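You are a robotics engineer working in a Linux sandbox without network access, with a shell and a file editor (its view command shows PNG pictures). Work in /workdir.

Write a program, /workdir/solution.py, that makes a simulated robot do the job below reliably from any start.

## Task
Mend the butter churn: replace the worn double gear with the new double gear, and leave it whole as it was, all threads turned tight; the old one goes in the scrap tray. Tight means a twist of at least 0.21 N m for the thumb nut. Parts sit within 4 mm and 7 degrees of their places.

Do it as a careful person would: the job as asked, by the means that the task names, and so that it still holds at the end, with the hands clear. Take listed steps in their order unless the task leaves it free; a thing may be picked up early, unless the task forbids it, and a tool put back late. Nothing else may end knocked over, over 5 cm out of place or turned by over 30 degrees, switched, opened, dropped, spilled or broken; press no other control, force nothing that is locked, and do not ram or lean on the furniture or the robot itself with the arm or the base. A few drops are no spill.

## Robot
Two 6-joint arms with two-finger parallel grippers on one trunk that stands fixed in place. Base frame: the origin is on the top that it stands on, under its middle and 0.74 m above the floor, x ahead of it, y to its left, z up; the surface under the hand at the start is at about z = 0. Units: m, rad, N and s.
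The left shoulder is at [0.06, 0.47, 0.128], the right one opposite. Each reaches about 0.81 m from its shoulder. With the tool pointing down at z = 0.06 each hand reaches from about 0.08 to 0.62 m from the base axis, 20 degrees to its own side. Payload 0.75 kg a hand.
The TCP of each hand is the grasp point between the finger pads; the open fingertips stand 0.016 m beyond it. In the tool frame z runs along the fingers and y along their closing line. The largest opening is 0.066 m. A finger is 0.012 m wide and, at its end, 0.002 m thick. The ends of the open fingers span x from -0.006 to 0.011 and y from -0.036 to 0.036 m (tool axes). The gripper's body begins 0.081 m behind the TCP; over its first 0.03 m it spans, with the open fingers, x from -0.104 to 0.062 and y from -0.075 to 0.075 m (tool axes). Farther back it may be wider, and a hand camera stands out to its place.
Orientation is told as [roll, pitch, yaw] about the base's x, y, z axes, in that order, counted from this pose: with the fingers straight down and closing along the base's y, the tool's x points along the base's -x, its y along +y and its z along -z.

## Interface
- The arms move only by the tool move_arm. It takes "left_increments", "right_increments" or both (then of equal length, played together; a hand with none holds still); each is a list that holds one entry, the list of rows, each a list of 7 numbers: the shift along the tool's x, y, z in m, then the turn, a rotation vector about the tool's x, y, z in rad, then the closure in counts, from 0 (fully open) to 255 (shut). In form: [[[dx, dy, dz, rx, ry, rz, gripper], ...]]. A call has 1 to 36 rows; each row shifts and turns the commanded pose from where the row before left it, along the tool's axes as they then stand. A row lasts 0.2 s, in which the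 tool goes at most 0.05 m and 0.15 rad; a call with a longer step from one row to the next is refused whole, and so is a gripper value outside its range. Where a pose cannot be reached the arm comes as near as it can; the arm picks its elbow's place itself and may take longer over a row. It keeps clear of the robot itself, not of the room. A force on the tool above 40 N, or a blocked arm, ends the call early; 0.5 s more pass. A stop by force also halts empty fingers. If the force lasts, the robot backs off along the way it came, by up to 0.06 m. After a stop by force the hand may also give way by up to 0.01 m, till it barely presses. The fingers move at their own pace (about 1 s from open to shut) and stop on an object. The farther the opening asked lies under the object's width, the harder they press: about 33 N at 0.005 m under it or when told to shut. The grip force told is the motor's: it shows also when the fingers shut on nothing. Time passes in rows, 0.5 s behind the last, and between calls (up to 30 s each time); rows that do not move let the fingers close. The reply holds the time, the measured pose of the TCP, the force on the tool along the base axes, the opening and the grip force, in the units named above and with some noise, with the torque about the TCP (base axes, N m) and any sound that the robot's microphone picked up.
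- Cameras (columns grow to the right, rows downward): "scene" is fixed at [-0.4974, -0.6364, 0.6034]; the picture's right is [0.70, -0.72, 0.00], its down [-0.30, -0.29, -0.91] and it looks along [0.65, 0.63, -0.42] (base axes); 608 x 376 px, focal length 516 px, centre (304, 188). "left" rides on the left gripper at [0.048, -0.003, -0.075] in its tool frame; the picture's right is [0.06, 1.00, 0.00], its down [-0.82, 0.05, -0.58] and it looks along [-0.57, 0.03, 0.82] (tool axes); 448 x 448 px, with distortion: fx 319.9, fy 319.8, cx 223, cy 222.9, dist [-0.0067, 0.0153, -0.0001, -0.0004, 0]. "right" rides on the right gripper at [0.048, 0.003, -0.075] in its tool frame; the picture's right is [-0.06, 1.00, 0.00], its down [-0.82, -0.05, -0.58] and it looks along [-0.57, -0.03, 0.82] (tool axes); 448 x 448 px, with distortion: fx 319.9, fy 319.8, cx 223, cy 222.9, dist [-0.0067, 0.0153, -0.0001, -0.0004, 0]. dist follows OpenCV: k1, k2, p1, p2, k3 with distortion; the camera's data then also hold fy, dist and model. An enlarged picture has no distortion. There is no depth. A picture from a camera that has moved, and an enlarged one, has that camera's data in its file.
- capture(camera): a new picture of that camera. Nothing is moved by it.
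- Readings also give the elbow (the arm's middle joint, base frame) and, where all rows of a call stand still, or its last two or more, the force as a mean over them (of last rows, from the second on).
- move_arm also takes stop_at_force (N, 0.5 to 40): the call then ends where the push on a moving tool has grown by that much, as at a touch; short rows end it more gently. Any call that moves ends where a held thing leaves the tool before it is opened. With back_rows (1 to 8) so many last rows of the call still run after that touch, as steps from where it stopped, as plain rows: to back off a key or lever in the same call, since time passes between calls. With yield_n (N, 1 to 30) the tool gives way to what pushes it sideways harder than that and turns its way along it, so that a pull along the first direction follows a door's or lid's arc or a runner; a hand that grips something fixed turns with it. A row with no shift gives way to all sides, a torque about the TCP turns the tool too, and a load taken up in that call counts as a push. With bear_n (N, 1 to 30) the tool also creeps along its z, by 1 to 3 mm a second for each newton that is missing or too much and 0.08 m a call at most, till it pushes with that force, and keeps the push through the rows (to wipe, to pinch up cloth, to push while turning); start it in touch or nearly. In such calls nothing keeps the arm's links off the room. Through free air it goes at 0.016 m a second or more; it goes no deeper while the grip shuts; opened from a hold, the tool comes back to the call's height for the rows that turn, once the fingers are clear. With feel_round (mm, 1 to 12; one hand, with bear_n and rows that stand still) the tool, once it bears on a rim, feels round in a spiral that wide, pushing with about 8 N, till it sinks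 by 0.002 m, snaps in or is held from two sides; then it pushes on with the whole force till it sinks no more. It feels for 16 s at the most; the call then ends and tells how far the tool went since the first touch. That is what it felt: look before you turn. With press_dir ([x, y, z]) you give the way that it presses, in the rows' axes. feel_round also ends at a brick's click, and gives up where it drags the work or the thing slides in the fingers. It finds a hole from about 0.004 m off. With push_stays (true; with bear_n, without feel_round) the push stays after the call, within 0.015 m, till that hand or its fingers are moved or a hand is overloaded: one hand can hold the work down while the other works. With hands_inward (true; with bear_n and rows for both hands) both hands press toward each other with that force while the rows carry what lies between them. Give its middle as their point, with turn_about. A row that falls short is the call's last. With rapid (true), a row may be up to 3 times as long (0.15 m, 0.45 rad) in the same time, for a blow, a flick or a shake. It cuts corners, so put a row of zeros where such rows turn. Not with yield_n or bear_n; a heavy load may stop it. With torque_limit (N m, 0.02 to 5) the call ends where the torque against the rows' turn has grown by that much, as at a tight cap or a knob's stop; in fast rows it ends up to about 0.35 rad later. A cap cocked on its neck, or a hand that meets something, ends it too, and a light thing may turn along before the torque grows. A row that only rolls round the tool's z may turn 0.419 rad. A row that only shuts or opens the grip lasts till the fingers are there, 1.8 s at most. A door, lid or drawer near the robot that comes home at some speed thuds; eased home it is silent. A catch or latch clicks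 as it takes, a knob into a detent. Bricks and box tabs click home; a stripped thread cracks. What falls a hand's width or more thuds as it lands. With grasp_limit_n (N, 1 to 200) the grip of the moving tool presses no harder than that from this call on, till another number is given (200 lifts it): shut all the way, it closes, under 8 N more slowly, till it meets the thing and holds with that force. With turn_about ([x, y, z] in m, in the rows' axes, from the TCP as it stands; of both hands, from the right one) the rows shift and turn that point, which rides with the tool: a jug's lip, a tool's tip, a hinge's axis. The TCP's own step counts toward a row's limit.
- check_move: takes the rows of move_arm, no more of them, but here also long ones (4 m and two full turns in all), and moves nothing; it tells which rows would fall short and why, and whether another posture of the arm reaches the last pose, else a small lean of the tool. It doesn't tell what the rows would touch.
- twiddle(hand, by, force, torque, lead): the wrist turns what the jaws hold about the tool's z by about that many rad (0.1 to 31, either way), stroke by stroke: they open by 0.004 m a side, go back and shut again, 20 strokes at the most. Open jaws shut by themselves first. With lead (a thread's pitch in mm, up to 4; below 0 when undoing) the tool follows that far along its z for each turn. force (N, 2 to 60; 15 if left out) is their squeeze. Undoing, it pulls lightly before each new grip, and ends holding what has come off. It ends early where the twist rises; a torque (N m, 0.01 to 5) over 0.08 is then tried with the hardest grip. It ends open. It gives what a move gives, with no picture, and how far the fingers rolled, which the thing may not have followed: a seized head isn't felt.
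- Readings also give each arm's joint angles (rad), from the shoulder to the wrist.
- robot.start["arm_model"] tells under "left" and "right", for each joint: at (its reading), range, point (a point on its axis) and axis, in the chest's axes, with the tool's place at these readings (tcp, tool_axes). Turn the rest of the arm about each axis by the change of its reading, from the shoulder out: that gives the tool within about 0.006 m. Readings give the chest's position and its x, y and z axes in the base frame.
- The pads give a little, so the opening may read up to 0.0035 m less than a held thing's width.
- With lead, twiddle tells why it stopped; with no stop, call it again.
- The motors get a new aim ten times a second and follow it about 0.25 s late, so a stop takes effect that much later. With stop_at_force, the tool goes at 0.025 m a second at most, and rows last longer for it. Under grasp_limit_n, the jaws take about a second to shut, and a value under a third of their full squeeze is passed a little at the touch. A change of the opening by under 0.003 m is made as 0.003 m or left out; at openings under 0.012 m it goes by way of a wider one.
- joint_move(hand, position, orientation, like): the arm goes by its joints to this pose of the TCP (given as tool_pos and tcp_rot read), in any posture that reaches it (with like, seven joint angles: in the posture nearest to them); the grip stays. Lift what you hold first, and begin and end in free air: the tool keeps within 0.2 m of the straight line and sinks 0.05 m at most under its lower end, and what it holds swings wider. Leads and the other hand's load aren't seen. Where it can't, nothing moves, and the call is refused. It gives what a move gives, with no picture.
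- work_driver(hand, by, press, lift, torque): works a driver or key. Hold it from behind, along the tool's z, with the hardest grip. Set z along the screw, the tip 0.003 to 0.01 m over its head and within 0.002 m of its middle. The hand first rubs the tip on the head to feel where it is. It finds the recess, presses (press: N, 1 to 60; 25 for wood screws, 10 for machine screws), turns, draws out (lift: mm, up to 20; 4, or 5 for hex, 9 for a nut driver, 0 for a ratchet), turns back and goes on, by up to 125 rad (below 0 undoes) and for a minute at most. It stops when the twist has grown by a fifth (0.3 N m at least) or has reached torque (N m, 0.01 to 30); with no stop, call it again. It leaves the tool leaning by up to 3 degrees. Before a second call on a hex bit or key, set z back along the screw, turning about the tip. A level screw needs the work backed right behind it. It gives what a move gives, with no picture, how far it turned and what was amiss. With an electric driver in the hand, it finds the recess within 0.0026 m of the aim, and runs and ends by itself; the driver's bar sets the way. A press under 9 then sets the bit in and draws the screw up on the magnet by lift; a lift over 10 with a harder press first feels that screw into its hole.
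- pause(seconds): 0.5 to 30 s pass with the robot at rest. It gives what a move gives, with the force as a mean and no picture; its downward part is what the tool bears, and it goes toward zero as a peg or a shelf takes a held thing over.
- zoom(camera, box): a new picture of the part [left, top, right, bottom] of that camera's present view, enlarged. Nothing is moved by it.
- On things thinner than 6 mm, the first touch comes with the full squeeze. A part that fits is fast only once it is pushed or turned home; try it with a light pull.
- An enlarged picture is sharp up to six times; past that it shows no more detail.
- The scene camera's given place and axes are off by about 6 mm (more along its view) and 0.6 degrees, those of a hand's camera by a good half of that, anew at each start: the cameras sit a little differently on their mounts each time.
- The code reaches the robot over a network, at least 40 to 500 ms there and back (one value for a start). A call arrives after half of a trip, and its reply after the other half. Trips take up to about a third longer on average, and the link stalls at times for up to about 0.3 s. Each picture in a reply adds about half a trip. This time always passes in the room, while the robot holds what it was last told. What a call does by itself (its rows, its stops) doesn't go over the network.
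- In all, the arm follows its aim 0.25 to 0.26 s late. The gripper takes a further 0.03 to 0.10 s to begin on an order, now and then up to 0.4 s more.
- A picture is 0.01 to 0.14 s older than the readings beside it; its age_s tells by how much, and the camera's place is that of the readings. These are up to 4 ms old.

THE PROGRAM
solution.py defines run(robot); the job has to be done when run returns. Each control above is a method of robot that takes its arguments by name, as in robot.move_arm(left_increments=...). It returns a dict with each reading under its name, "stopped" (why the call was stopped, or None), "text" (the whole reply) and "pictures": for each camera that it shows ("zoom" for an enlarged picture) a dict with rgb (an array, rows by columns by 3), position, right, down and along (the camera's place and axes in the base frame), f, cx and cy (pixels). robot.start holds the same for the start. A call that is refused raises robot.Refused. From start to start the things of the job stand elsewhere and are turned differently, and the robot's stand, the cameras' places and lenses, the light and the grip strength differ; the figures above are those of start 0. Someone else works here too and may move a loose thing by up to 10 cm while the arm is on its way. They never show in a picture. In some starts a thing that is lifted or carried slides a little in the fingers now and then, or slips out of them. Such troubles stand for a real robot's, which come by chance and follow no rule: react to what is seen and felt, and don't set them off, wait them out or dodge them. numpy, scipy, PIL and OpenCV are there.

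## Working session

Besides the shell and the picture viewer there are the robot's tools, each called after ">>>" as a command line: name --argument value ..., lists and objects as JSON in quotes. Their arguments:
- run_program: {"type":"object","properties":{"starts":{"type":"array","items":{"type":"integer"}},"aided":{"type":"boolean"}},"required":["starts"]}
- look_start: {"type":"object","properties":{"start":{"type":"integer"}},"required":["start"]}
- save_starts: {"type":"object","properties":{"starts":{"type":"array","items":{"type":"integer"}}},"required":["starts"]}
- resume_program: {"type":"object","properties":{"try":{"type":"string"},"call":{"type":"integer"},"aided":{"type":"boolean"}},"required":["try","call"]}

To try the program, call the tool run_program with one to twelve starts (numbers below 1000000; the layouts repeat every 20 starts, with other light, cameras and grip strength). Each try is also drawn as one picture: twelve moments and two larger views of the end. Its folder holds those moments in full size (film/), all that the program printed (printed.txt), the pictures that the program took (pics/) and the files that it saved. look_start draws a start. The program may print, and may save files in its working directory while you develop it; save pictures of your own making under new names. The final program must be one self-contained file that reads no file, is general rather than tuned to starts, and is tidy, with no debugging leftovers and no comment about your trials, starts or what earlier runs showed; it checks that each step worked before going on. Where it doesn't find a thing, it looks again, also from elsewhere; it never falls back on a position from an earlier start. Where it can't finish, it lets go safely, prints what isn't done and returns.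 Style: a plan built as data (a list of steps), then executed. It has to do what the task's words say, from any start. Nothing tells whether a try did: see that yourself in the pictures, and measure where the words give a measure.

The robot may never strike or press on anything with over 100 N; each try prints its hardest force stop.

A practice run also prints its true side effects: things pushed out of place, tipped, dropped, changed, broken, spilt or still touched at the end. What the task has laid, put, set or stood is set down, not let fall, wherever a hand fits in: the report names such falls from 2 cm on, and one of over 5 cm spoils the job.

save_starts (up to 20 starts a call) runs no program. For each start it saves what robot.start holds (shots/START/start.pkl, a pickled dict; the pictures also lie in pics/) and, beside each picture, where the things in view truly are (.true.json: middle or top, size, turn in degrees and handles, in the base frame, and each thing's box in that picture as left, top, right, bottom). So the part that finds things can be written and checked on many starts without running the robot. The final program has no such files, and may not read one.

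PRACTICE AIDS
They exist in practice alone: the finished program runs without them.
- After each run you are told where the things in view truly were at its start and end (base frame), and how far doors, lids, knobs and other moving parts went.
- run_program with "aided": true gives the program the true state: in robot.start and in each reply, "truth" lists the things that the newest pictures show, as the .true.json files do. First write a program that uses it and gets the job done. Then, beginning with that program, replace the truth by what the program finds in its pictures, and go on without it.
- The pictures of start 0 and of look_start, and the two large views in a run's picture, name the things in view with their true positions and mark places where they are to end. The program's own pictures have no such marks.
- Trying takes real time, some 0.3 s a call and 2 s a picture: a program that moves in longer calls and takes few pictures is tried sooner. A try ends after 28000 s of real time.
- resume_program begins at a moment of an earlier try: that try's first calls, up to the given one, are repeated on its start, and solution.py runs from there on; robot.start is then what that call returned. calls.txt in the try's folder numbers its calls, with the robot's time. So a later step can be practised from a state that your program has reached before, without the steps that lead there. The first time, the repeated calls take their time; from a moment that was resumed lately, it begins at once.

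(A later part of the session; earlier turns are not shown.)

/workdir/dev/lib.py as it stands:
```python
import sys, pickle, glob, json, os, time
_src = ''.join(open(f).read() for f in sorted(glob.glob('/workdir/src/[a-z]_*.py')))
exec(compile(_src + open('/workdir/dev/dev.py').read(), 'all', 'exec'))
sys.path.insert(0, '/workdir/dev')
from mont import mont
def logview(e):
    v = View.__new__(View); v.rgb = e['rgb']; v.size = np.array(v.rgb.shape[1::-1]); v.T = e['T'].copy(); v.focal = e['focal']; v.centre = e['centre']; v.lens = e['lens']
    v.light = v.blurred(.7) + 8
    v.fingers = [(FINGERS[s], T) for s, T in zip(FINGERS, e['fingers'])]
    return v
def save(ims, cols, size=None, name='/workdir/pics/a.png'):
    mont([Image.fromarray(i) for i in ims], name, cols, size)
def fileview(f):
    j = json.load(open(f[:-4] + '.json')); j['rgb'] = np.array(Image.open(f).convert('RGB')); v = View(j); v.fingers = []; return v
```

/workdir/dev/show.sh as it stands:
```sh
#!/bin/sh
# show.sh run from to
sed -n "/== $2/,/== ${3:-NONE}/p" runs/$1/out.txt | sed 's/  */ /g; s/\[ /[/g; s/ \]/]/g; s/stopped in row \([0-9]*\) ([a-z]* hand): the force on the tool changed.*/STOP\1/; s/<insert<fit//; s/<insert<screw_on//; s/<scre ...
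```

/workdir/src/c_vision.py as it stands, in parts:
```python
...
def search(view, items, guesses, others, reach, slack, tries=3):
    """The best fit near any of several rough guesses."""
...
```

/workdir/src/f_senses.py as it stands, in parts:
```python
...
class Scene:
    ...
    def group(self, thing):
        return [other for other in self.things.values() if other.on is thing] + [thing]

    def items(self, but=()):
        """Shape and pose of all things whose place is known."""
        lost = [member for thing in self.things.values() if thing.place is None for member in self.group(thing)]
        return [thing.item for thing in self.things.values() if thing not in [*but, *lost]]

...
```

```bash
cd /workdir && python3 - <<'E'
import re
for r in ('025_start71','025_start85','025_start72','025_start73'):
    step=None; tot={}
    import numpy as np
    for l in open('/workdir/runs/%s/out.txt'%r):
        if l.startswith('=='): step=l[3:].split(' from')[0]
        m=re.search(r'see\[\d+\] churn True.*change \[([^\]]*)\]',l)
        if m: tot[step]=tot.get(step,0)+np.array(m.group(1).split(),float)[[0,1,5]]
    print(r,{k:np.round(v).tolist() for k,v in tot.items() if np.abs(v).max()>2})
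E
W=150 sh dev/show.sh 025_start71 'screw_on first' 'fit collar' | grep -E "turn |see.*churn|grip<regrip.*w2" | head -30
```

```text
025_start71 {'unscrew first nut': [2.0, 4.0, 2.0], 'unscrew second nut': [8.0, -9.0, -6.0], 'lay_aside bridge': [3.0, -1.0, -1.0], 'screw_on second nut': [4.0, -3.0, -3.0], 'screw_on first nut': [12.0, 7.0, 8.0]}
025_start85 {'unscrew second nut': [5.0, -5.0, -4.0], 'screw_on second nut': [5.0, -4.0, -3.0]}
025_start72 {'unscrew first nut': [-5.0, -5.0, 4.0], 'unscrew second nut': [0.0, -8.0, -5.0]}
025_start73 {'unscrew first nut': [-7.0, 1.0, 4.0]}
 see[86] churn True 0.85/532 change [0.24 -0.56 0.34 -0.29 -0.03 0.08] tilt 0.1 z -0.2
 see[87] churn True 0.87/574 change [-0.29 0.23 -0.23 0.33 -0.05 0.01] tilt 0.4 z -0.4
 see[88] churn True 0.95/398 change [0.74 0.66 -1.07 -0.21 0.01 0.8] tilt 0.2 z -1.5
 l #450 t806 grip<regrip p [187.68 27.85 210.09] r-2.84 miss F [-0.3 2.1 0.3] Mz 0.01 w29.4 
 l #451 t810 turn p [187.87 27.44 209.69] r2.85 miss F [-0.4 2.8 -0.1] Mz 0.04 w29.2 
 see[89] churn True 0.95/397 change [-0.32 0.22 0.37 0.06 -0.02 -0.5] tilt 0.2 z -1.1
 l #456 t817 grip<regrip p [187.97 30.74 205.77] r-2.84 miss F [0.2 -0.4 1.2] Mz 0.03 w28.9 
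 l #457 t821 turn p [187.43 32.22 204.4] r2.84 miss F [-1.2 4.7 4.3] Mz 0.03 w28.6 
 see[90] churn True 0.95/401 change [4.93 2.95 0.07 0.05 0.04 3.46] tilt 0.3 z -1.0
 l #463 t830 grip<regrip p [188.58 34.01 204.44] r-2.83 miss F [0.9 -3.3 1.6] Mz -0.02 w28.9 
 l #464 t834 turn p [188.15 33.6 204.27] r2.85 miss F [-0.4 -0.4 -0.4] Mz 0.05 w28.6 
 see[91] churn True 0.96/400 change [2.26 1.62 0.22 0.05 0.06 1.79] tilt 0.3 z -0.8
 l #472 t844 grip<regrip p [188.67 35.02 204.91] r-2.85 miss F [-0.4 3.8 0.1] Mz -0.01 w28.9 
 l #473 t849 turn p [187.63 33.72 203.76] r2.83 miss F [0.3 1.9 4.5] Mz 0.05 w28.6 
 see[92] churn True 0.92/386 change [0.42 -0.1 -0.11 -0.06 0. 0.25] tilt 0.3 z -0.9
 l #481 t859 grip<regrip p [188.77 34.61 202.52] r-2.84 miss F [1.6 -4. 0.3] Mz 0.05 w29.2 
 l #482 t863 turn p [188.56 33. 202.57] r2.85 miss F [2.9 -5.1 -0.7] Mz 0.04 w28.6 
 see[93] churn True 0.93/388 change [0.04 0.3 0.11 0.11 -0.01 0.13] tilt 0.4 z -0.8
 l #490 t873 grip<regrip p [189.06 36.61 199.02] r-2.84 miss F [0.6 -0.3 2.7] Mz -0.01 w28.9 
 l #491 t877 turn p [188.13 36.69 197.81] r2.84 miss F [-1.3 2.6 0.1] Mz 0.01 w28.6 
 see[94] churn True 0.91/388 change [3.45 2.61 -0.09 -0.09 -0. 2.42] tilt 0.3 z -0.9
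 l #497 t886 grip<regrip p [188.95 37.91 203.59] r-2.84 miss F [0. 0.9 -0.6] Mz 0.01 w29.2 
 l #498 t889 turn p [190.44 36.75 205.33] r1.62 miss F [0.3 0.7 -0.6] Mz -0.01 w28.9 stopped in row 13 (left hand): the torque grew by the amount aske
 see[95] churn True 0.79/975 change [0.85 -0.49 0.17 -0.17 -0.05 0.59] tilt 0.1 z -0.7
 l #504 t895 grip<regrip p [189.12 34.41 199.46] r0.01 miss F [-1.8 3.2 -0.7] Mz -0.03 w28.6 
 see[96] churn True 0.81/1129 change [-0.68 -0.17 0.09 0.07 -0.1 -0.61] tilt 0.1 z -0.6
```

```bash
cd /workdir && cp -r src src_025 && grep -h -A2 "^bias" runs/02[045]*/out.txt | grep "^   \[" | tr -d '[]' | python3 -c "
import sys,numpy as np
B=np.array([l.split() for l in sys.stdin],float); print(B.shape,B.mean(0).round(2),B.std(0).round(2))"; python3 - <<'E'
import re,glob,collections,numpy as np
S=collections.defaultdict(list)
for f in glob.glob('/workdir/runs/025*/out.txt'):
    for l in open(f):
        m=re.search(r'see\[\d+\] (.*?) (True|False) ((?:[\d.]+/\d+ ?)+)',l)
        if m: S[m.group(1)].append((max(float(x.split('/')[0]) for x in m.group(3).split()), max(int(x.split('/')[1]) for x in m.group(3).split())))
for k,v in S.items(): print(k,len(v),np.sort([a for a,b in v])[:6],'median',np.median([a for a,b in v]),'counts',np.sort([b for a,b in v])[:4])
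E
python3 dev/v.py runs/025_start73 3 448 39 40 41 42 43 44
```

```text
(36, 12) [-0.26 -0.2  -0.03  0.43 -0.62 -0.15  0.56 -0.04  0.    0.02  0.1  -0.01] [0.79 0.4  0.38 2.41 1.59 2.28 0.13 0.14 0.08 0.14 0.1  0.03]
churn 170 [0.59 0.61 0.61 0.63 0.63 0.64] median 0.8 counts [240 240 308 325]
cap 26 [0.59 0.67 0.67 0.73 0.74 0.74] median 0.76 counts [ 87  99 101 104]
crank 20 [0.85 0.85 0.86 0.88 0.88 0.88] median 0.89 counts [297 303 304 306]
collar 21 [0.02 0.75 0.79 0.81 0.82 0.83] median 0.86 counts [  8 108 110 117]
first nut 77 [0.74 0.76 0.76 0.77 0.77 0.77] median 0.86 counts [117 117 118 122]
second nut 61 [0.71 0.74 0.75 0.76 0.77 0.77] median 0.84 counts [109 111 113 114]
bridge 17 [0.74 0.8  0.8  0.81 0.82 0.83] median 0.84 counts [247 248 254 254]
crank gear 21 [0.   0.   0.   0.   0.75 0.77] median 0.78 counts [0 0 0 0]
worn gear 10 [0.67 0.69 0.71 0.74 0.79 0.79] median 0.79 counts [130 145 350 352]
scrap tray 4 [0.78 0.85 0.94 0.99] median 0.895 counts [106 139 285 293]
new gear 18 [0.77 0.78 0.78 0.78 0.78 0.78] median 0.855 counts [273 283 310 322]
small gear 4 [0.75 0.77 0.8  0.81] median 0.785 counts [134 138 141 151]
```

View /workdir/pics/a.png

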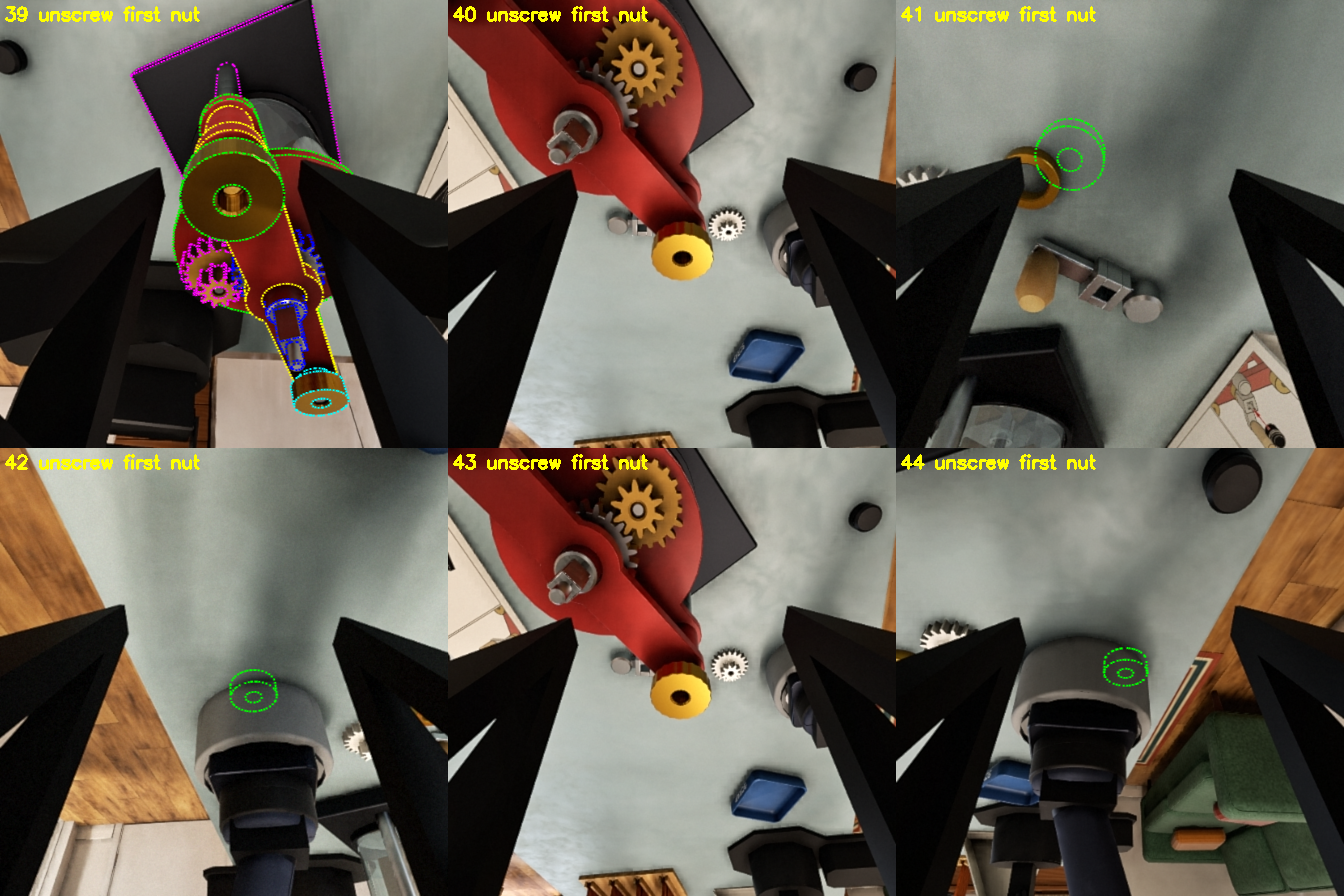

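```bash
cd /workdir; ls; wc src/*.py; cat src/a_geometry.py src/b_things.py
```

```text
dev
pics
runs
shots
solution.py
src
src_024
src_025
start0
  218  1070  7772 src/a_geometry.py
  117   983  6521 src/b_things.py
  244  1586 12451 src/c_vision.py
  324  1921 15358 src/d_arms.py
   90   534  4570 src/e_room.py
  215  1397 11620 src/f_senses.py
  386  2004 17350 src/g_job.py
   43   113  1164 src/h_plan.py
 1637  9608 76806 total
from copy import copy
from dataclasses import dataclass
from functools import cached_property
from itertools import chain, islice, product

import cv2
import numpy as np
from scipy import ndimage
from scipy.spatial import ConvexHull, cKDTree
from scipy.spatial.transform import Rotation

MM = 1e-3
DEG = np.pi / 180
UP = np.array([0., 0., 1.])
FINGERS_DOWN = np.diag([-1., 1., -1.])


class Failed(Exception):
    """A step did not work and cannot be put right where it went wrong."""


# ---------------------------------------------------------------- poses (4 x 4 matrices)

def pose(p=(0, 0, 0), R=None):
    T = np.eye(4)
    T[:3, 3] = p
    if R is not None:
        T[:3, :3] = R
    return T


def spin(v):
    return cv2.Rodrigues(np.array(v, float))[0]


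def rotvec(R):
    return Rotation.from_matrix(R).as_rotvec()


def yawed(angle):
    return pose(R=spin(angle * UP))


def raised(T, height):
    return pose(height * UP) @ T


def inv(T):
    return pose(-T[:3, :3].T @ T[:3, 3], T[:3, :3].T)


def apply(T, P):
    return np.asarray(P) @ T[:3, :3].T + T[:3, 3]


def yaw_of(T):
    return np.arctan2(T[1, 0] - T[0, 1], T[0, 0] + T[1, 1])


def bearing(v):
    return np.arctan2(v[1], v[0])


def tilt_of(T):
    return np.arccos(np.clip(T[2, 2], -1, 1))


def levelled(T, z=0.):
    return pose([T[0, 3], T[1, 3], z]) @ yawed(yaw_of(T))


def righted(T, pivot):
    """The pose without its tilt, turned about a point of its own."""
    return pose(apply(T, pivot)) @ yawed(yaw_of(T)) @ pose(-pivot)


def wrapped(angle, period=2 * np.pi):
    return (angle + period / 2) % period - period / 2


def gap(A, B, point=(0, 0, 0)):
    """The shift of a point and the turn that lead from pose B to pose A."""
    return np.r_[apply(A, point) - apply(B, point), rotvec(A[:3, :3] @ B[:3, :3].T)]


def nudged(T, d, pivot):
    return pose(pivot + d[:3], spin(d[3:])) @ pose(-pivot) @ T


def length(v):
    return np.linalg.norm(v, axis=-1)


def unit(v):
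    return v / (length(v)[..., None] + 1e-12)


# ---------------------------------------------------------------- shapes (given in mm)

class Solid:
    """A convex body. One that is not drawn only hides what lies behind it."""

    def __init__(self, corners, drawn=True):
        self.corners = np.asarray(corners, float) * MM
        hull = ConvexHull(self.corners)
        self.planes = np.unique(hull.equations.round(7), axis=0)
        self.middle = (self.corners.max(0) + self.corners.min(0)) / 2
        self.radius = length(self.corners - self.middle).max()
        normals = hull.equations[:, :3]
        self.edges = [(*self.corners[np.delete(hull.simplices[i], k)], normals[i], normals[j])
                      for i, near in enumerate(hull.neighbors) for k, j in enumerate(near)
                      if drawn and j > i and normals[i] @ normals[j] < 0.9999]

    def holds(self, P):
        return (P @ self.planes[:, :3].T + self.planes[:, 3]).max(1) < 0

    def blocks(self, eye, rays):
        """Which of the sight lines from eye to eye + rays run through the solid."""
        rate = rays @ self.planes[:, :3].T
        rate[np.abs(rate) < 1e-12] = 1e-12
        t = -(self.planes[:, :3] @ eye + self.planes[:, 3]) / rate
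        return np.where(rate > 0, t, 1).min(1, initial=1) > np.where(rate < 0, t, 0).max(1, initial=0)


def turned(rings, x=0, y=0, sides=32, drawn=True):
    a = np.arange(sides) * 2 * np.pi / sides
    return Solid(np.vstack([np.c_[x + r * np.cos(a), y + r * np.sin(a), np.full(sides, z)] for r, z in rings]), drawn)


def disc(r, z0, z1, x=0, y=0, **how):
    return turned([(r, z0), (r, z1)], x, y, **how)


def prism(outline, z0, z1, drawn=True):
    return Solid([(x, y, z) for x, y in outline for z in (z0, z1)], drawn)


def block(x0, x1, y0, y1, z0, z1, drawn=True):
    return prism([(x0, y0), (x1, y0), (x1, y1), (x0, y1)], z0, z1, drawn)


def toothed(count, flank, z0, z1, phase=0.):
    """A gear wheel; flank lists (radius, half width) of a tooth from its root to its tip."""
    tooth = np.array([(r, side * half) for r, half in [(flank[0][0] - 1, flank[0][1]), *flank] for side in (-1, 1)])
    teeth = [prism(tooth @ spin((phase + 2 * np.pi * k / count) * UP)[:2, :2].T, z0, z1) for k in range(count)]
    return [disc(flank[0][0], z0, z1), *teeth]


class Shape:
    """A union of solids, with sample points along the edges that a camera may see of it.

    Rims (radius, z, x, y) are circles on faces that look up, such as the mouths of holes.
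    The skin is a set of points just inside the borders of those faces, where its tint shows,
    and the dots are a thin choice of edge points for telling distances.
    """

    def __init__(self, solids, tint=None, rims=(), keep=None, outline_only=False):
        self.solids, self.tint = solids, tint
        self.middles = np.array([s.middle for s in solids])
        self.radii = np.array([s.radius for s in solids])
        self.corners = np.vstack([s.corners for s in solids])
        self.middle = (self.corners.max(0) + self.corners.min(0)) / 2
        self.top = self.corners[:, 2].max()
        rows = np.vstack([self._exposed_edges(), *(self._rim(*rim) for rim in rims)])
        if keep:
            rows = rows[keep(rows[:, :3] / MM)]
        self.points, self.tangents, self.normals, self.other_normals = np.split(rows[:, :12], 4, axis=1)
        self.lengths = rows[:, 12]
        self.sharp = ((self.normals * self.other_normals).sum(1) < 0.8) & (not outline_only)
        outward = unit((self.normals + self.other_normals) * [1, 1, 0])
        on_top = (np.maximum(self.normals, self.other_normals)[:, 2] > .95) & outward.any(1)
        self.skin = (self.points - 1.5 * MM * outward + .2 * MM * UP)[on_top][::8]
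        dots = np.vstack([self.corners, self.points])
        self.dots = dots[np.unique((dots / (7 * MM)).round(), axis=0, return_index=True)[1]]

    def _exposed_edges(self):
        rows = []
        for k, solid in enumerate(self.solids):
            for a, b, n1, n2 in solid.edges:
                n = max(1, round(length(b - a) / (0.5 * MM)))
                points = a + (b - a) * ((np.arange(n) + .5) / n)[:, None]
                rows.append(np.c_[points, np.tile(np.r_[unit(b - a), n1, n2, length(b - a) / n, k], (n, 1))])
        rows = np.vstack(rows)

        def in_another(P):
            inside = np.zeros(len(P), bool)
            for k, solid in enumerate(self.solids):
                near = (length(P - solid.middle) < solid.radius) & (rows[:, 13] != k)
                inside[near] |= solid.holds(P[near])
            return inside

        P, e = rows[:, :3], 0.1 * MM
        covered, flush = True, False
        for n, m in ((rows[:, 6:9], rows[:, 9:12]), (rows[:, 9:12], rows[:, 6:9])):
            inward = unit(n * (n * m).sum(1)[:, None] - m)
            covered &= in_another(P + e * (inward + n))
            flush |= in_another(P - e * (inward + n)) & ~in_another(P - e * (inward - n))
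        return rows[~(covered | flush), :13]

    @staticmethod
    def _rim(r, z, x=0, y=0):
        a = np.linspace(0, 2 * np.pi, int(12 * r) + 6, endpoint=False)
        c, s, o = np.cos(a), np.sin(a), np.zeros(len(a))
        return np.c_[(x + r * c) * MM, (y + r * s) * MM, o + z * MM, -s, c, o, o, o, o + 1, o, o, o, o + r * MM * a[1]]

    def hides(self, eye, P):
        rays = P - eye
        far = length(rays)
        offsets = self.middles - eye
        along = np.clip(unit(rays) @ offsets.T, 0, far[:, None])
        near = (offsets ** 2).sum(1) - 2 * along * (unit(rays) @ offsets.T) + along ** 2 < self.radii ** 2
        hidden = np.zeros(len(P), bool)
        for k in np.flatnonzero(near.any(0)):
            test = near[:, k] & ~hidden
            hidden[test] = self.solids[k].blocks(eye, rays[test])
        return hidden


# ---------------------------------------------------------------- the things of the job

def finger(side):
    """One finger in the tool's frame, with the gripper shut."""
    levels = [(16, -2.5, 7.7, -.15, 1.55), (-7.5, -10.65, 12.4, 2.3, 11.75), (-44.5, -24.95, 18.45, 6.35, 30.55)]
    rings = [[(x, side * y, z) for x in (x0, x1) for y in (y0, y1)] for z, x0, x1, y0, y1 in levels]
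    solids = [Solid(rings[0] + rings[1]), Solid(rings[1] + rings[2]),
              block(-30, 24, side * 6.6, side * 45, -66, -41, drawn=False)]
    return Shape(solids, keep=lambda P: (np.abs(P[:, 2] + 7.5) > .01) & (P[:, 2] > -38), outline_only=True)


FINGERS = {side: finger(side) for side in (-1, 1)}
FINGER_TIP = 16 * MM      # beyond the tool's centre point
FINGER_MIDDLE = 2.5 * MM  # beside the axis that the tool rolls about
PADS = np.array([FINGER_MIDDLE, 0, FINGER_TIP - 5 * MM])
GRIPPER = Shape([block(-104, 62, -75, 75, -130, -81), block(30, 70, -25, 25, -100, -62)])
TRUNK = Shape([disc(50, 0, 45), Solid([(x + 20 * np.cos(a), 20 * np.sin(a), z) for x, z in ((0, 45), (-180, 650))
                                       for a in np.arange(8) * np.pi / 4])])
ARM_BASE = Shape([disc(125, 0, 30), disc(70, 30, 150)])

POST, PIN = 72, -32.5     # the posts stand on the churn's x axis, the double gear's pin on its y axis


def peg(r, z0, z1, chamfer, x=0, y=0):
    return turned([(r, z0), (r, z1 - chamfer), (r - chamfer, z1)], x, y, sides=24)


def double_gear(tint):
    return Shape([*toothed(20, [(17.6, 1.43), (20, 1.17), (21.73, .55)], 0, 9, 9 * DEG), disc(7.6, 9, 11.6),
                  *toothed(10, [(7.65, 1.42), (10, 1.17), (11.73, .53)], 11.6, 21.7)], tint, rims=[(4.4, 21.7)])


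FRAME = Shape([block(-96, 96, -67, 67, 0, 22), disc(50, 22, 134, drawn=False),
               *(solid for x in (-POST, POST) for solid in (disc(7.2, 22, 134.5, x), peg(4, 142, 191.2, 1, x)))])
PLATE = Shape([disc(55.95, 134.5, 142), block(-POST, POST, -12.95, 12.95, 134.5, 142),
               *(disc(12.9, 134.5, 142, x) for x in (-POST, POST)), peg(3, 142, 162, .8, y=PIN)], 'red')
SMALL_GEAR = Shape([*toothed(12, [(9.57, 1.4), (12, 1.17), (13.7, .53)], 0, 9.1),
                    disc(7.5, 9.1, 12, drawn=False), peg(3, 12, 20, .8)], 'brass')
CRANK_GEAR = Shape([*toothed(22, [(19.58, 1.44), (22, 1.19), (23.72, .54)], 0, 9, 8.18 * DEG), peg(9, 9, 32.5, 1),
                    block(-4.9, 4.9, -4.9, 4.9, 32.5, 48.2), peg(3, 48.2, 57, .8)])
BRIDGE = Shape([disc(17.9, 28.3, 36), block(-POST, POST, -12.85, 12.85, 28.3, 36),
                *(solid for x in (-POST, POST) for solid in (disc(12.75, 28.3, 36, x), disc(10.15, 0, 28.3, x)))],
               'red', rims=[(10.3, 36), (5.2, 36, -POST), (5.2, 36, POST)])
NUT = Shape([disc(9, 0, 5), disc(14.77, 5, 15)], 'brass', rims=[(5.25, 15)])
COLLAR = Shape([disc(15, 0, 8.9)], 'brass', rims=[(10.33, 8.9)])
CRANK = Shape([block(-11.35, 11.35, -11.35, 11.35, 0, 16), block(-5.7, 5.7, -20, 47.8, 5.5, 9.8),
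               turned([(10.6, 0), (12.6, 2), (12.6, 14), (10.6, 16)], y=-28),
               turned([(6, 9.8), (9.05, 15), (9.05, 37), (6, 42.2)], y=40)])
CAP = Shape([turned([(11, 0), (11, 13), (9.05, 15)])])
TRAY = Shape([Solid([(x + r * np.cos(a), y + r * np.sin(a), z) for x in (-45, 45) for y in (-35, 35)
                     for r, z in ((8, 0), (10, 22)) for a in np.arange(16) * np.pi / 8])], 'blue')



@dataclass(eq=False)
class Thing:
    """Something whose shape is known. It looks the same after a turn by its period, or after any turn if that is 0.

    It is on another thing, in a hand or, where on is None, on the table; place is its pose there, if known.
    """
    name: str
    shape: Shape
    period: float = 360 * DEG
    on: object = None
    place: np.ndarray = None

    @property
    def T(self):
        return self.place if self.on is None else self.on.T @ self.place

    @property
    def item(self):
        return self.shape, self.T

    def put(self, T, on):
        self.on, self.place = on, T if on is None else inv(on.T) @ T


class Part(Thing):
    """A part that is handled; its figures are given in mm and degrees.

    seat: where its foot belongs in the churn.  tips: how high over its foot the fingertips take it.
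    width: the opening that is read then.  free, snug: how high over its seat it is clear of the churn,
    and from where on it fits closely.  yaws: the ways to take it.  play: how far it is turned to and fro
    where it sticks.  follows, ratio: the thing whose turn it has to match, and by how much.
    """

    def __init__(self, name, shape, period, seat, tips, width, free, snug, yaws, play=0, follows=None, ratio=0):
        super().__init__(name, shape, period * DEG)
        self.seat, self.tips, self.width = pose(np.array(seat) * MM), tips * MM, width * MM
        self.free, self.snug, self.play, self.follows, self.ratio = free * MM, snug * MM, play * DEG, follows, ratio
        beside = FINGER_MIDDLE * (.4 if shape is NUT else 1)
        self.grips = [yawed(yaw * DEG) @ pose((self.tips + FINGER_TIP) * UP, FINGERS_DOWN) @ pose([-beside, 0, 0])
                      for yaw in yaws]
        self.opening = self.width + 14 * MM


def things_of_the_job():
    """All things by name, with the churn whole and nothing found yet."""
    any_way, by_teeth = range(0, 360, 30), range(0, 360, 36)
    gear = (36, (0, PIN, 142), 14, 22.2, 27, 20, by_teeth, 10, 'small gear', -12 / 20)
    churn = Thing('churn', FRAME)
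    fitted = [
        Thing('plate', PLATE, place=pose()),
        Thing('small gear', SMALL_GEAR, 30 * DEG, place=pose(142 * MM * UP)),
        Part('worn gear', double_gear('brass'), *gear),
        Part('crank gear', CRANK_GEAR, 180, (0, 0, 154), 18, 16.9, 17, 10, any_way, 9, 'new gear', -10 / 22),
        Part('bridge', BRIDGE, 180, (0, 0, 142), 26, 35.3, 56, 49.5, (0, 180), 1),
        Part('first nut', NUT, 0, (-POST, 0, 178), 6.5, 28.6, 20, 13.5, any_way),
        Part('second nut', NUT, 0, (POST, 0, 178), 6.5, 28.6, 20, 13.5, any_way),
        Part('collar', COLLAR, 0, (0, 0, 178), 3.2, 28.9, 39, 9, any_way),
        Part('crank', CRANK, 360, (0, 0, 187), 3, 22.4, 30, 15.5, (90, 270), 5, 'crank gear', 1),
        Part('cap', CAP, 0, (0, 0, 203), 4, 21.1, 15, 8, (60, 90, 120, 240, 270, 300))]
    for thing in fitted:
        thing.on, thing.place = churn, getattr(thing, 'seat', thing.place)
    loose = [Part('new gear', double_gear(None), *gear), Thing('scrap tray', TRAY, 180 * DEG)]
    return {thing.name: thing for thing in (churn, *fitted, *loose)}
```

```bash
cd /workdir; cat src/c_vision.py
```

```text
# ---------------------------------------------------------------- pictures

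TINTS = dict(red=(4, 16, .4), brass=(40, 16, .5), blue=(215, 30, .3))  # hue, its spread, least saturation


class View:
    """A picture with its camera, whose pose T has x to the right, y down and z along the view."""

    def __init__(self, picture):
        self.rgb = picture['rgb']
        self.size = np.array(self.rgb.shape[1::-1])
        axes = np.array([picture['right'], picture['down'], picture['along']], float).T
        self.T = pose(picture['position'], Rotation.from_matrix(axes).as_matrix())
        self.focal = np.array([picture['f'], picture.get('fy', picture['f'])], float)
        self.centre = np.array([picture['cx'], picture['cy']], float) - .5
        self.lens = np.array(picture.get('dist', np.zeros(5)), float)
        self.light = self.blurred(0.7) + 8
        self.balance = np.ones(3, np.float32)

    def blurred(self, sigma):
        return cv2.GaussianBlur(self.rgb.astype(np.float32), (0, 0), sigma)

    @property
    def eye(self):
        return self.T[:3, 3]

    def project(self, P):
        """Pixels of world points; those behind the camera land far outside the picture."""
        local = apply(inv(self.T), np.atleast_2d(P))
        xy = local[:, :2] / np.maximum(local[:, 2:], 1e-3)
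        xy[local[:, 2] < 0.02] = 9
        r2 = np.minimum((xy ** 2).sum(1, keepdims=True), 1.5)
        k1, k2, p1, p2, k3 = self.lens
        bent = xy * (1 + r2 * (k1 + r2 * (k2 + r2 * k3)) + 2 * xy @ [[p2], [p1]]) + r2 * [p2, p1]
        return bent * self.focal + self.centre

    def shows(self, pixels, margin=0):
        return ((pixels >= margin) & (pixels <= self.size - 1 - margin)).all(1)

    def at_height(self, pixels, z):
        """Where the sight lines through these pixels come down to height z."""
        K = np.array([[self.focal[0], 0, self.centre[0]], [0, self.focal[1], self.centre[1]], [0, 0, 1]])
        xy = cv2.undistortPoints(np.asarray(pixels, float).reshape(-1, 1, 2), K, self.lens).reshape(-1, 2)
        rays = np.c_[xy, np.ones(len(xy))] @ self.T[:3, :3].T
        return self.eye + rays * ((z - self.eye[2]) / np.minimum(rays[:, 2], -1e-3))[:, None]

    @cached_property
    def tints(self):
        hue, sat, light = cv2.split(cv2.cvtColor(self.blurred(1) * self.balance, cv2.COLOR_RGB2HSV))
        return {name: (np.abs(wrapped(hue - middle, 360)) < spread) & (sat > least) & (light > 30)
                for name, (middle, spread, least) in TINTS.items()}

    @cached_property
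    def patches(self):
        """The masks of the large patches of plain colour."""
        light = np.log(self.blurred(1.2) + 12)
        slope = np.hypot(*map(contrast, slopes_of(light)))
        plain = ndimage.binary_closing((slope < .016) & (light.mean(-1) > 4), np.ones((2, 2)))
        labels, _ = ndimage.label(ndimage.distance_transform_edt(plain) > 11)
        cores = [labels == k for k in np.flatnonzero(np.bincount(labels.flat) > 4000) if k]
        return [plain & (ndimage.distance_transform_edt(~core) < 16) for core in cores]

    @cached_property
    def bare(self):
        """Where the table shows, with nothing on it."""
        grey = [mask for mask in self.patches if np.ptp(np.log(np.median(self.rgb[mask], 0) * self.balance)) < .15]
        return np.any([np.zeros(self.rgb.shape[:2], bool), *grey], axis=0)

    def cover(self, items, margin):
        """The part of the picture that items take up, widened by so many pixels."""
        mask = np.zeros(self.rgb.shape[:2], np.uint8)
        for shape, T in items:
            for solid in shape.solids:
                P = apply(T, solid.corners)
                fill(mask, self.project(P[(P - self.eye) @ self.T[:3, 2] > .02]))
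        return ndimage.distance_transform_edt(mask == 0) <= margin if mask.any() else mask > 0

    @cached_property
    def ridges(self):
        """For each of eight directions, how much more edge runs across it at a pixel than round about."""
        dx, dy = slopes_of(np.sqrt(self.light))
        slopes = np.array([contrast(dx * np.cos(a) + dy * np.sin(a)) for a in np.arange(8) * np.pi / 8], np.float32)
        maps = sureness(slopes) * (slopes / (slopes.max(0) + 1e-6)) ** 8
        maps = [cv2.dilate(m, np.ones((3, 3))) for m in maps]
        return [cv2.GaussianBlur(m, (0, 0), 1.5) - cv2.GaussianBlur(m, (0, 0), 8) for m in maps]

    def unhidden(self, P, items):
        clear = self.shows(self.project(P), 1)
        for shape, T in items:
            clear[clear] = ~shape.hides(apply(inv(T), self.eye), apply(inv(T), P[clear]))
        return clear

    def skins(self, items, others=()):
        """For each tinted item, the mask of its tint and the pixels at which that should show."""
        for shape, T in items:
            if shape.tint:
                P = apply(T, shape.skin)
                yield self.tints[shape.tint], self.project(P[self.unhidden(P, [*items, *others])]).round().astype(int)

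    def tint_share(self, items, others=()):
        hits = [mask[v, u] for mask, pixels in self.skins(items, others) for u, v in pixels]
        return np.mean(hits) if hits else 1.

    def across(self, P, D):
        """The pixels of edge points and the directions across the edges there."""
        pixels = self.project(P)
        return pixels, unit(self.project(P + 1e-4 * D) - pixels)[:, ::-1] * [-1, 1]

    def edges(self, items, others=(), spacing=3.):
        """Points and tangents of the edges that show of items, which are pairs of shape and pose."""
        points, tangents, lifted = [], [], []
        for shape, T in items:
            sight = apply(inv(T), self.eye) - shape.points
            front = (sight * shape.normals).sum(1) > 0
            i = np.flatnonzero((front != ((sight * shape.other_normals).sum(1) > 0)) | (shape.sharp & front))
            P, D = apply(T, shape.points[i]), shape.tangents[i] @ T[:3, :3].T
            pixels = self.project(P)
            span = length(self.project(P + D * shape.lengths[i, None]) - pixels) * self.shows(pixels, 4)
            pick = np.diff(np.floor(np.r_[0, np.cumsum(span)] / spacing)) > 0
            i = i[pick]
            outward = unit(shape.normals[i] + shape.other_normals[i])
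            points.append(P[pick])
            tangents.append(D[pick])
            lifted.append(apply(T, shape.points[i] + 0.3 * MM * unit(sight[i]) + 0.1 * MM * outward))
        clear = self.unhidden(np.vstack(lifted), [*items, *others])
        return np.vstack(points)[clear], np.vstack(tangents)[clear]

    def steps_across(self, pixels, normals, reach):
        """Where the picture changes most along short lines across the edges, and how sharply."""
        offsets = np.arange(-reach - 1, reach + 1.01, .5)
        lines = [(pixels + k * normals[:, ::-1] * [1, -1])[:, None] + offsets[:, None] * normals[:, None]
                 for k in (-1, 0, 1)]
        light = np.mean([cv2.remap(self.light, line.astype(np.float32), None, cv2.INTER_CUBIC,
                                   borderMode=cv2.BORDER_REPLICATE) for line in lines], 0).clip(1)
        slope, relative = (contrast(tone[:, 2:] - tone[:, :-2]) for tone in (light, np.sqrt(light)))
        before, here, after = slope[:, :-2], slope[:, 1:-1], slope[:, 2:]
        peak = np.where((here > before) & (here >= after) & (relative[:, 1:-1] > .12), relative[:, 1:-1], 0)
        place = offsets[2:-2] + np.clip(.25 * (before - after) / np.minimum(before - 2 * here + after, -1e-9), -.5, .5)
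        best = np.argsort(-peak, axis=1)[:, :6]
        return np.take_along_axis(place, best, 1), np.take_along_axis(sureness(peak), best, 1)


def fill(mask, corners):
    if len(corners):
        cv2.fillConvexPoly(mask, cv2.convexHull(corners.round().astype(np.int32)), 1)


def slopes_of(image):
    return [cv2.Sobel(image, -1, *order, scale=1 / 8) for order in ((1, 0), (0, 1))]


def contrast(change):
    grey = change.mean(-1, keepdims=True)
    return np.sqrt(grey[..., 0] ** 2 + 4 * ((change - grey) ** 2).mean(-1))


def sureness(slope):
    return slope ** 2 / (slope ** 2 + .35 ** 2)


@dataclass
class Match:
    """A fitted pose, the share and number of edge points that agree, and the weight of the evidence."""
    T: np.ndarray
    score: float = 0.
    count: int = 0
    weight: np.ndarray = None


def match(view, items, guess, others=(), slack=(5 * MM, 2 * DEG), blurs=(4, 2, 1, .7), pivot=None, start=None):
    """Fits a rigid group (shapes with their poses within it) to the edges in a picture.

    slack says how far the pose may lie from the guess: a shift and a turn, or all six figures.
    """
    T = guess if start is None else start
    pivot = items[0][0].middle if pivot is None else pivot
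    prior = np.diag(np.repeat(np.asarray(slack, float), 6 // len(slack)) ** -2.)
    for blur in blurs:
        centre = apply(T, pivot)
        P, D = view.edges([(shape, T @ place) for shape, place in items], others, 3. if blur < 3 else 5.)
        if len(P) < 12:
            return Match(T)
        pixels, normals = view.across(P, D)
        shift = np.stack([((view.project(P + 1e-5 * e) - pixels) * normals).sum(1) * 1e5 for e in np.eye(3)], 1)
        J = np.c_[shift, np.cross(P - centre, shift)]
        place, strength = view.steps_across(pixels, normals, int(3 * blur + 2))
        gone, d = gap(T, guess, pivot), np.zeros(6)
        for _ in range(10):
            miss = place - (J @ d)[:, None]
            w = strength * np.exp(-.5 * (miss / blur) ** 2)
            w /= (w.sum(1, keepdims=True) + .15) * 4 * blur ** 2
            weight = (J.T * w.sum(1)) @ J
            d += np.linalg.solve(weight + prior, J.T @ (w * miss).sum(1) - prior @ (gone + d))
        T = nudged(T, d, centre)
    agree = ((strength > .15) & (np.abs(miss) < 1)).any(1)
    return Match(T, agree.mean(), int(agree.sum()), weight)


def slid(view, items, guess, others, reach):
    """Slides the group over the table, by up to reach pixels, to where its edges and tints agree best."""
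    placed = [(shape, guess @ place) for shape, place in items]
    pixels, normals = view.across(*view.edges(placed, others, 4.))
    if len(pixels) < 12:
        return -1, guess
    ways = np.round(np.arctan2(normals[:, 1], normals[:, 0]) * 8 / np.pi).astype(int) % 8

    def total(image, pixels):
        image = np.pad(image.astype(np.float32), reach)
        return sum(image[v:v + 2 * reach + 1, u:u + 2 * reach + 1] for u, v in pixels)

    merit = sum(total(view.ridges[k], pixels[ways == k].round().astype(int)) for k in range(8)) / (len(pixels) + 20)
    skins = list(view.skins(placed, others))
    merit = merit + sum(total(*skin) for skin in skins) * .3 / (sum(len(p) for _, p in skins) + 5)
    v, u = np.unravel_index(merit.argmax(), merit.shape)
    centre = apply(guess, items[0][0].middle)
    there = view.at_height(view.project(centre) + [u - reach, v - reach], centre[2])[0]
    return merit.max(), pose(there - centre) @ guess


def search(view, items, guesses, others, reach, slack, tries=3):
    """The best fit near any of several rough guesses."""
    starts = sorted((slid(view, items, guess, others, reach) for guess in guesses), key=lambda s: -s[0])
    fits = [match(view, items, T, others, slack, (3, 2, 2, 1, .7)) for _, T in starts[:tries]]
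    for fit in fits:
        fit.score *= view.tint_share([(shape, fit.T @ place) for shape, place in items], others) ** .5
    return max(fits, key=lambda fit: fit.score)


def blobs(view, mask, around, z, area):
    """The patches of a mask that are roughly as large as area, each as a doubt and the spot under its middle.

    The patches are taken to lie at height z. The doubt is least for one of that very size that is ringed by around.
    """
    labels, _ = ndimage.label(ndimage.binary_closing(mask, np.ones((7, 7))))
    found = []
    for patch in (labels == k for k in 1 + np.flatnonzero(np.bincount(labels.flat)[1:] > 60)):
        P = view.at_height(np.argwhere(patch).mean(0)[::-1] + [[0, 0], [1, 0], [0, 1]], z)
        size = patch.sum() * length(np.cross(P[1] - P[0], P[2] - P[0])) / area
        if .2 < size < 6:
            inner = np.pad(ndimage.binary_fill_holes(patch), 8)
            ring = ndimage.binary_dilation(inner, iterations=8) & ~ndimage.binary_dilation(inner, iterations=4)
            doubt = abs(np.log(size)) + 4 * (1 - np.pad(around, 8)[ring].mean()) + 3 * length(P[0] - view.eye)
            found.append((doubt, P[0] * [1, 1, 0]))
    return found
```

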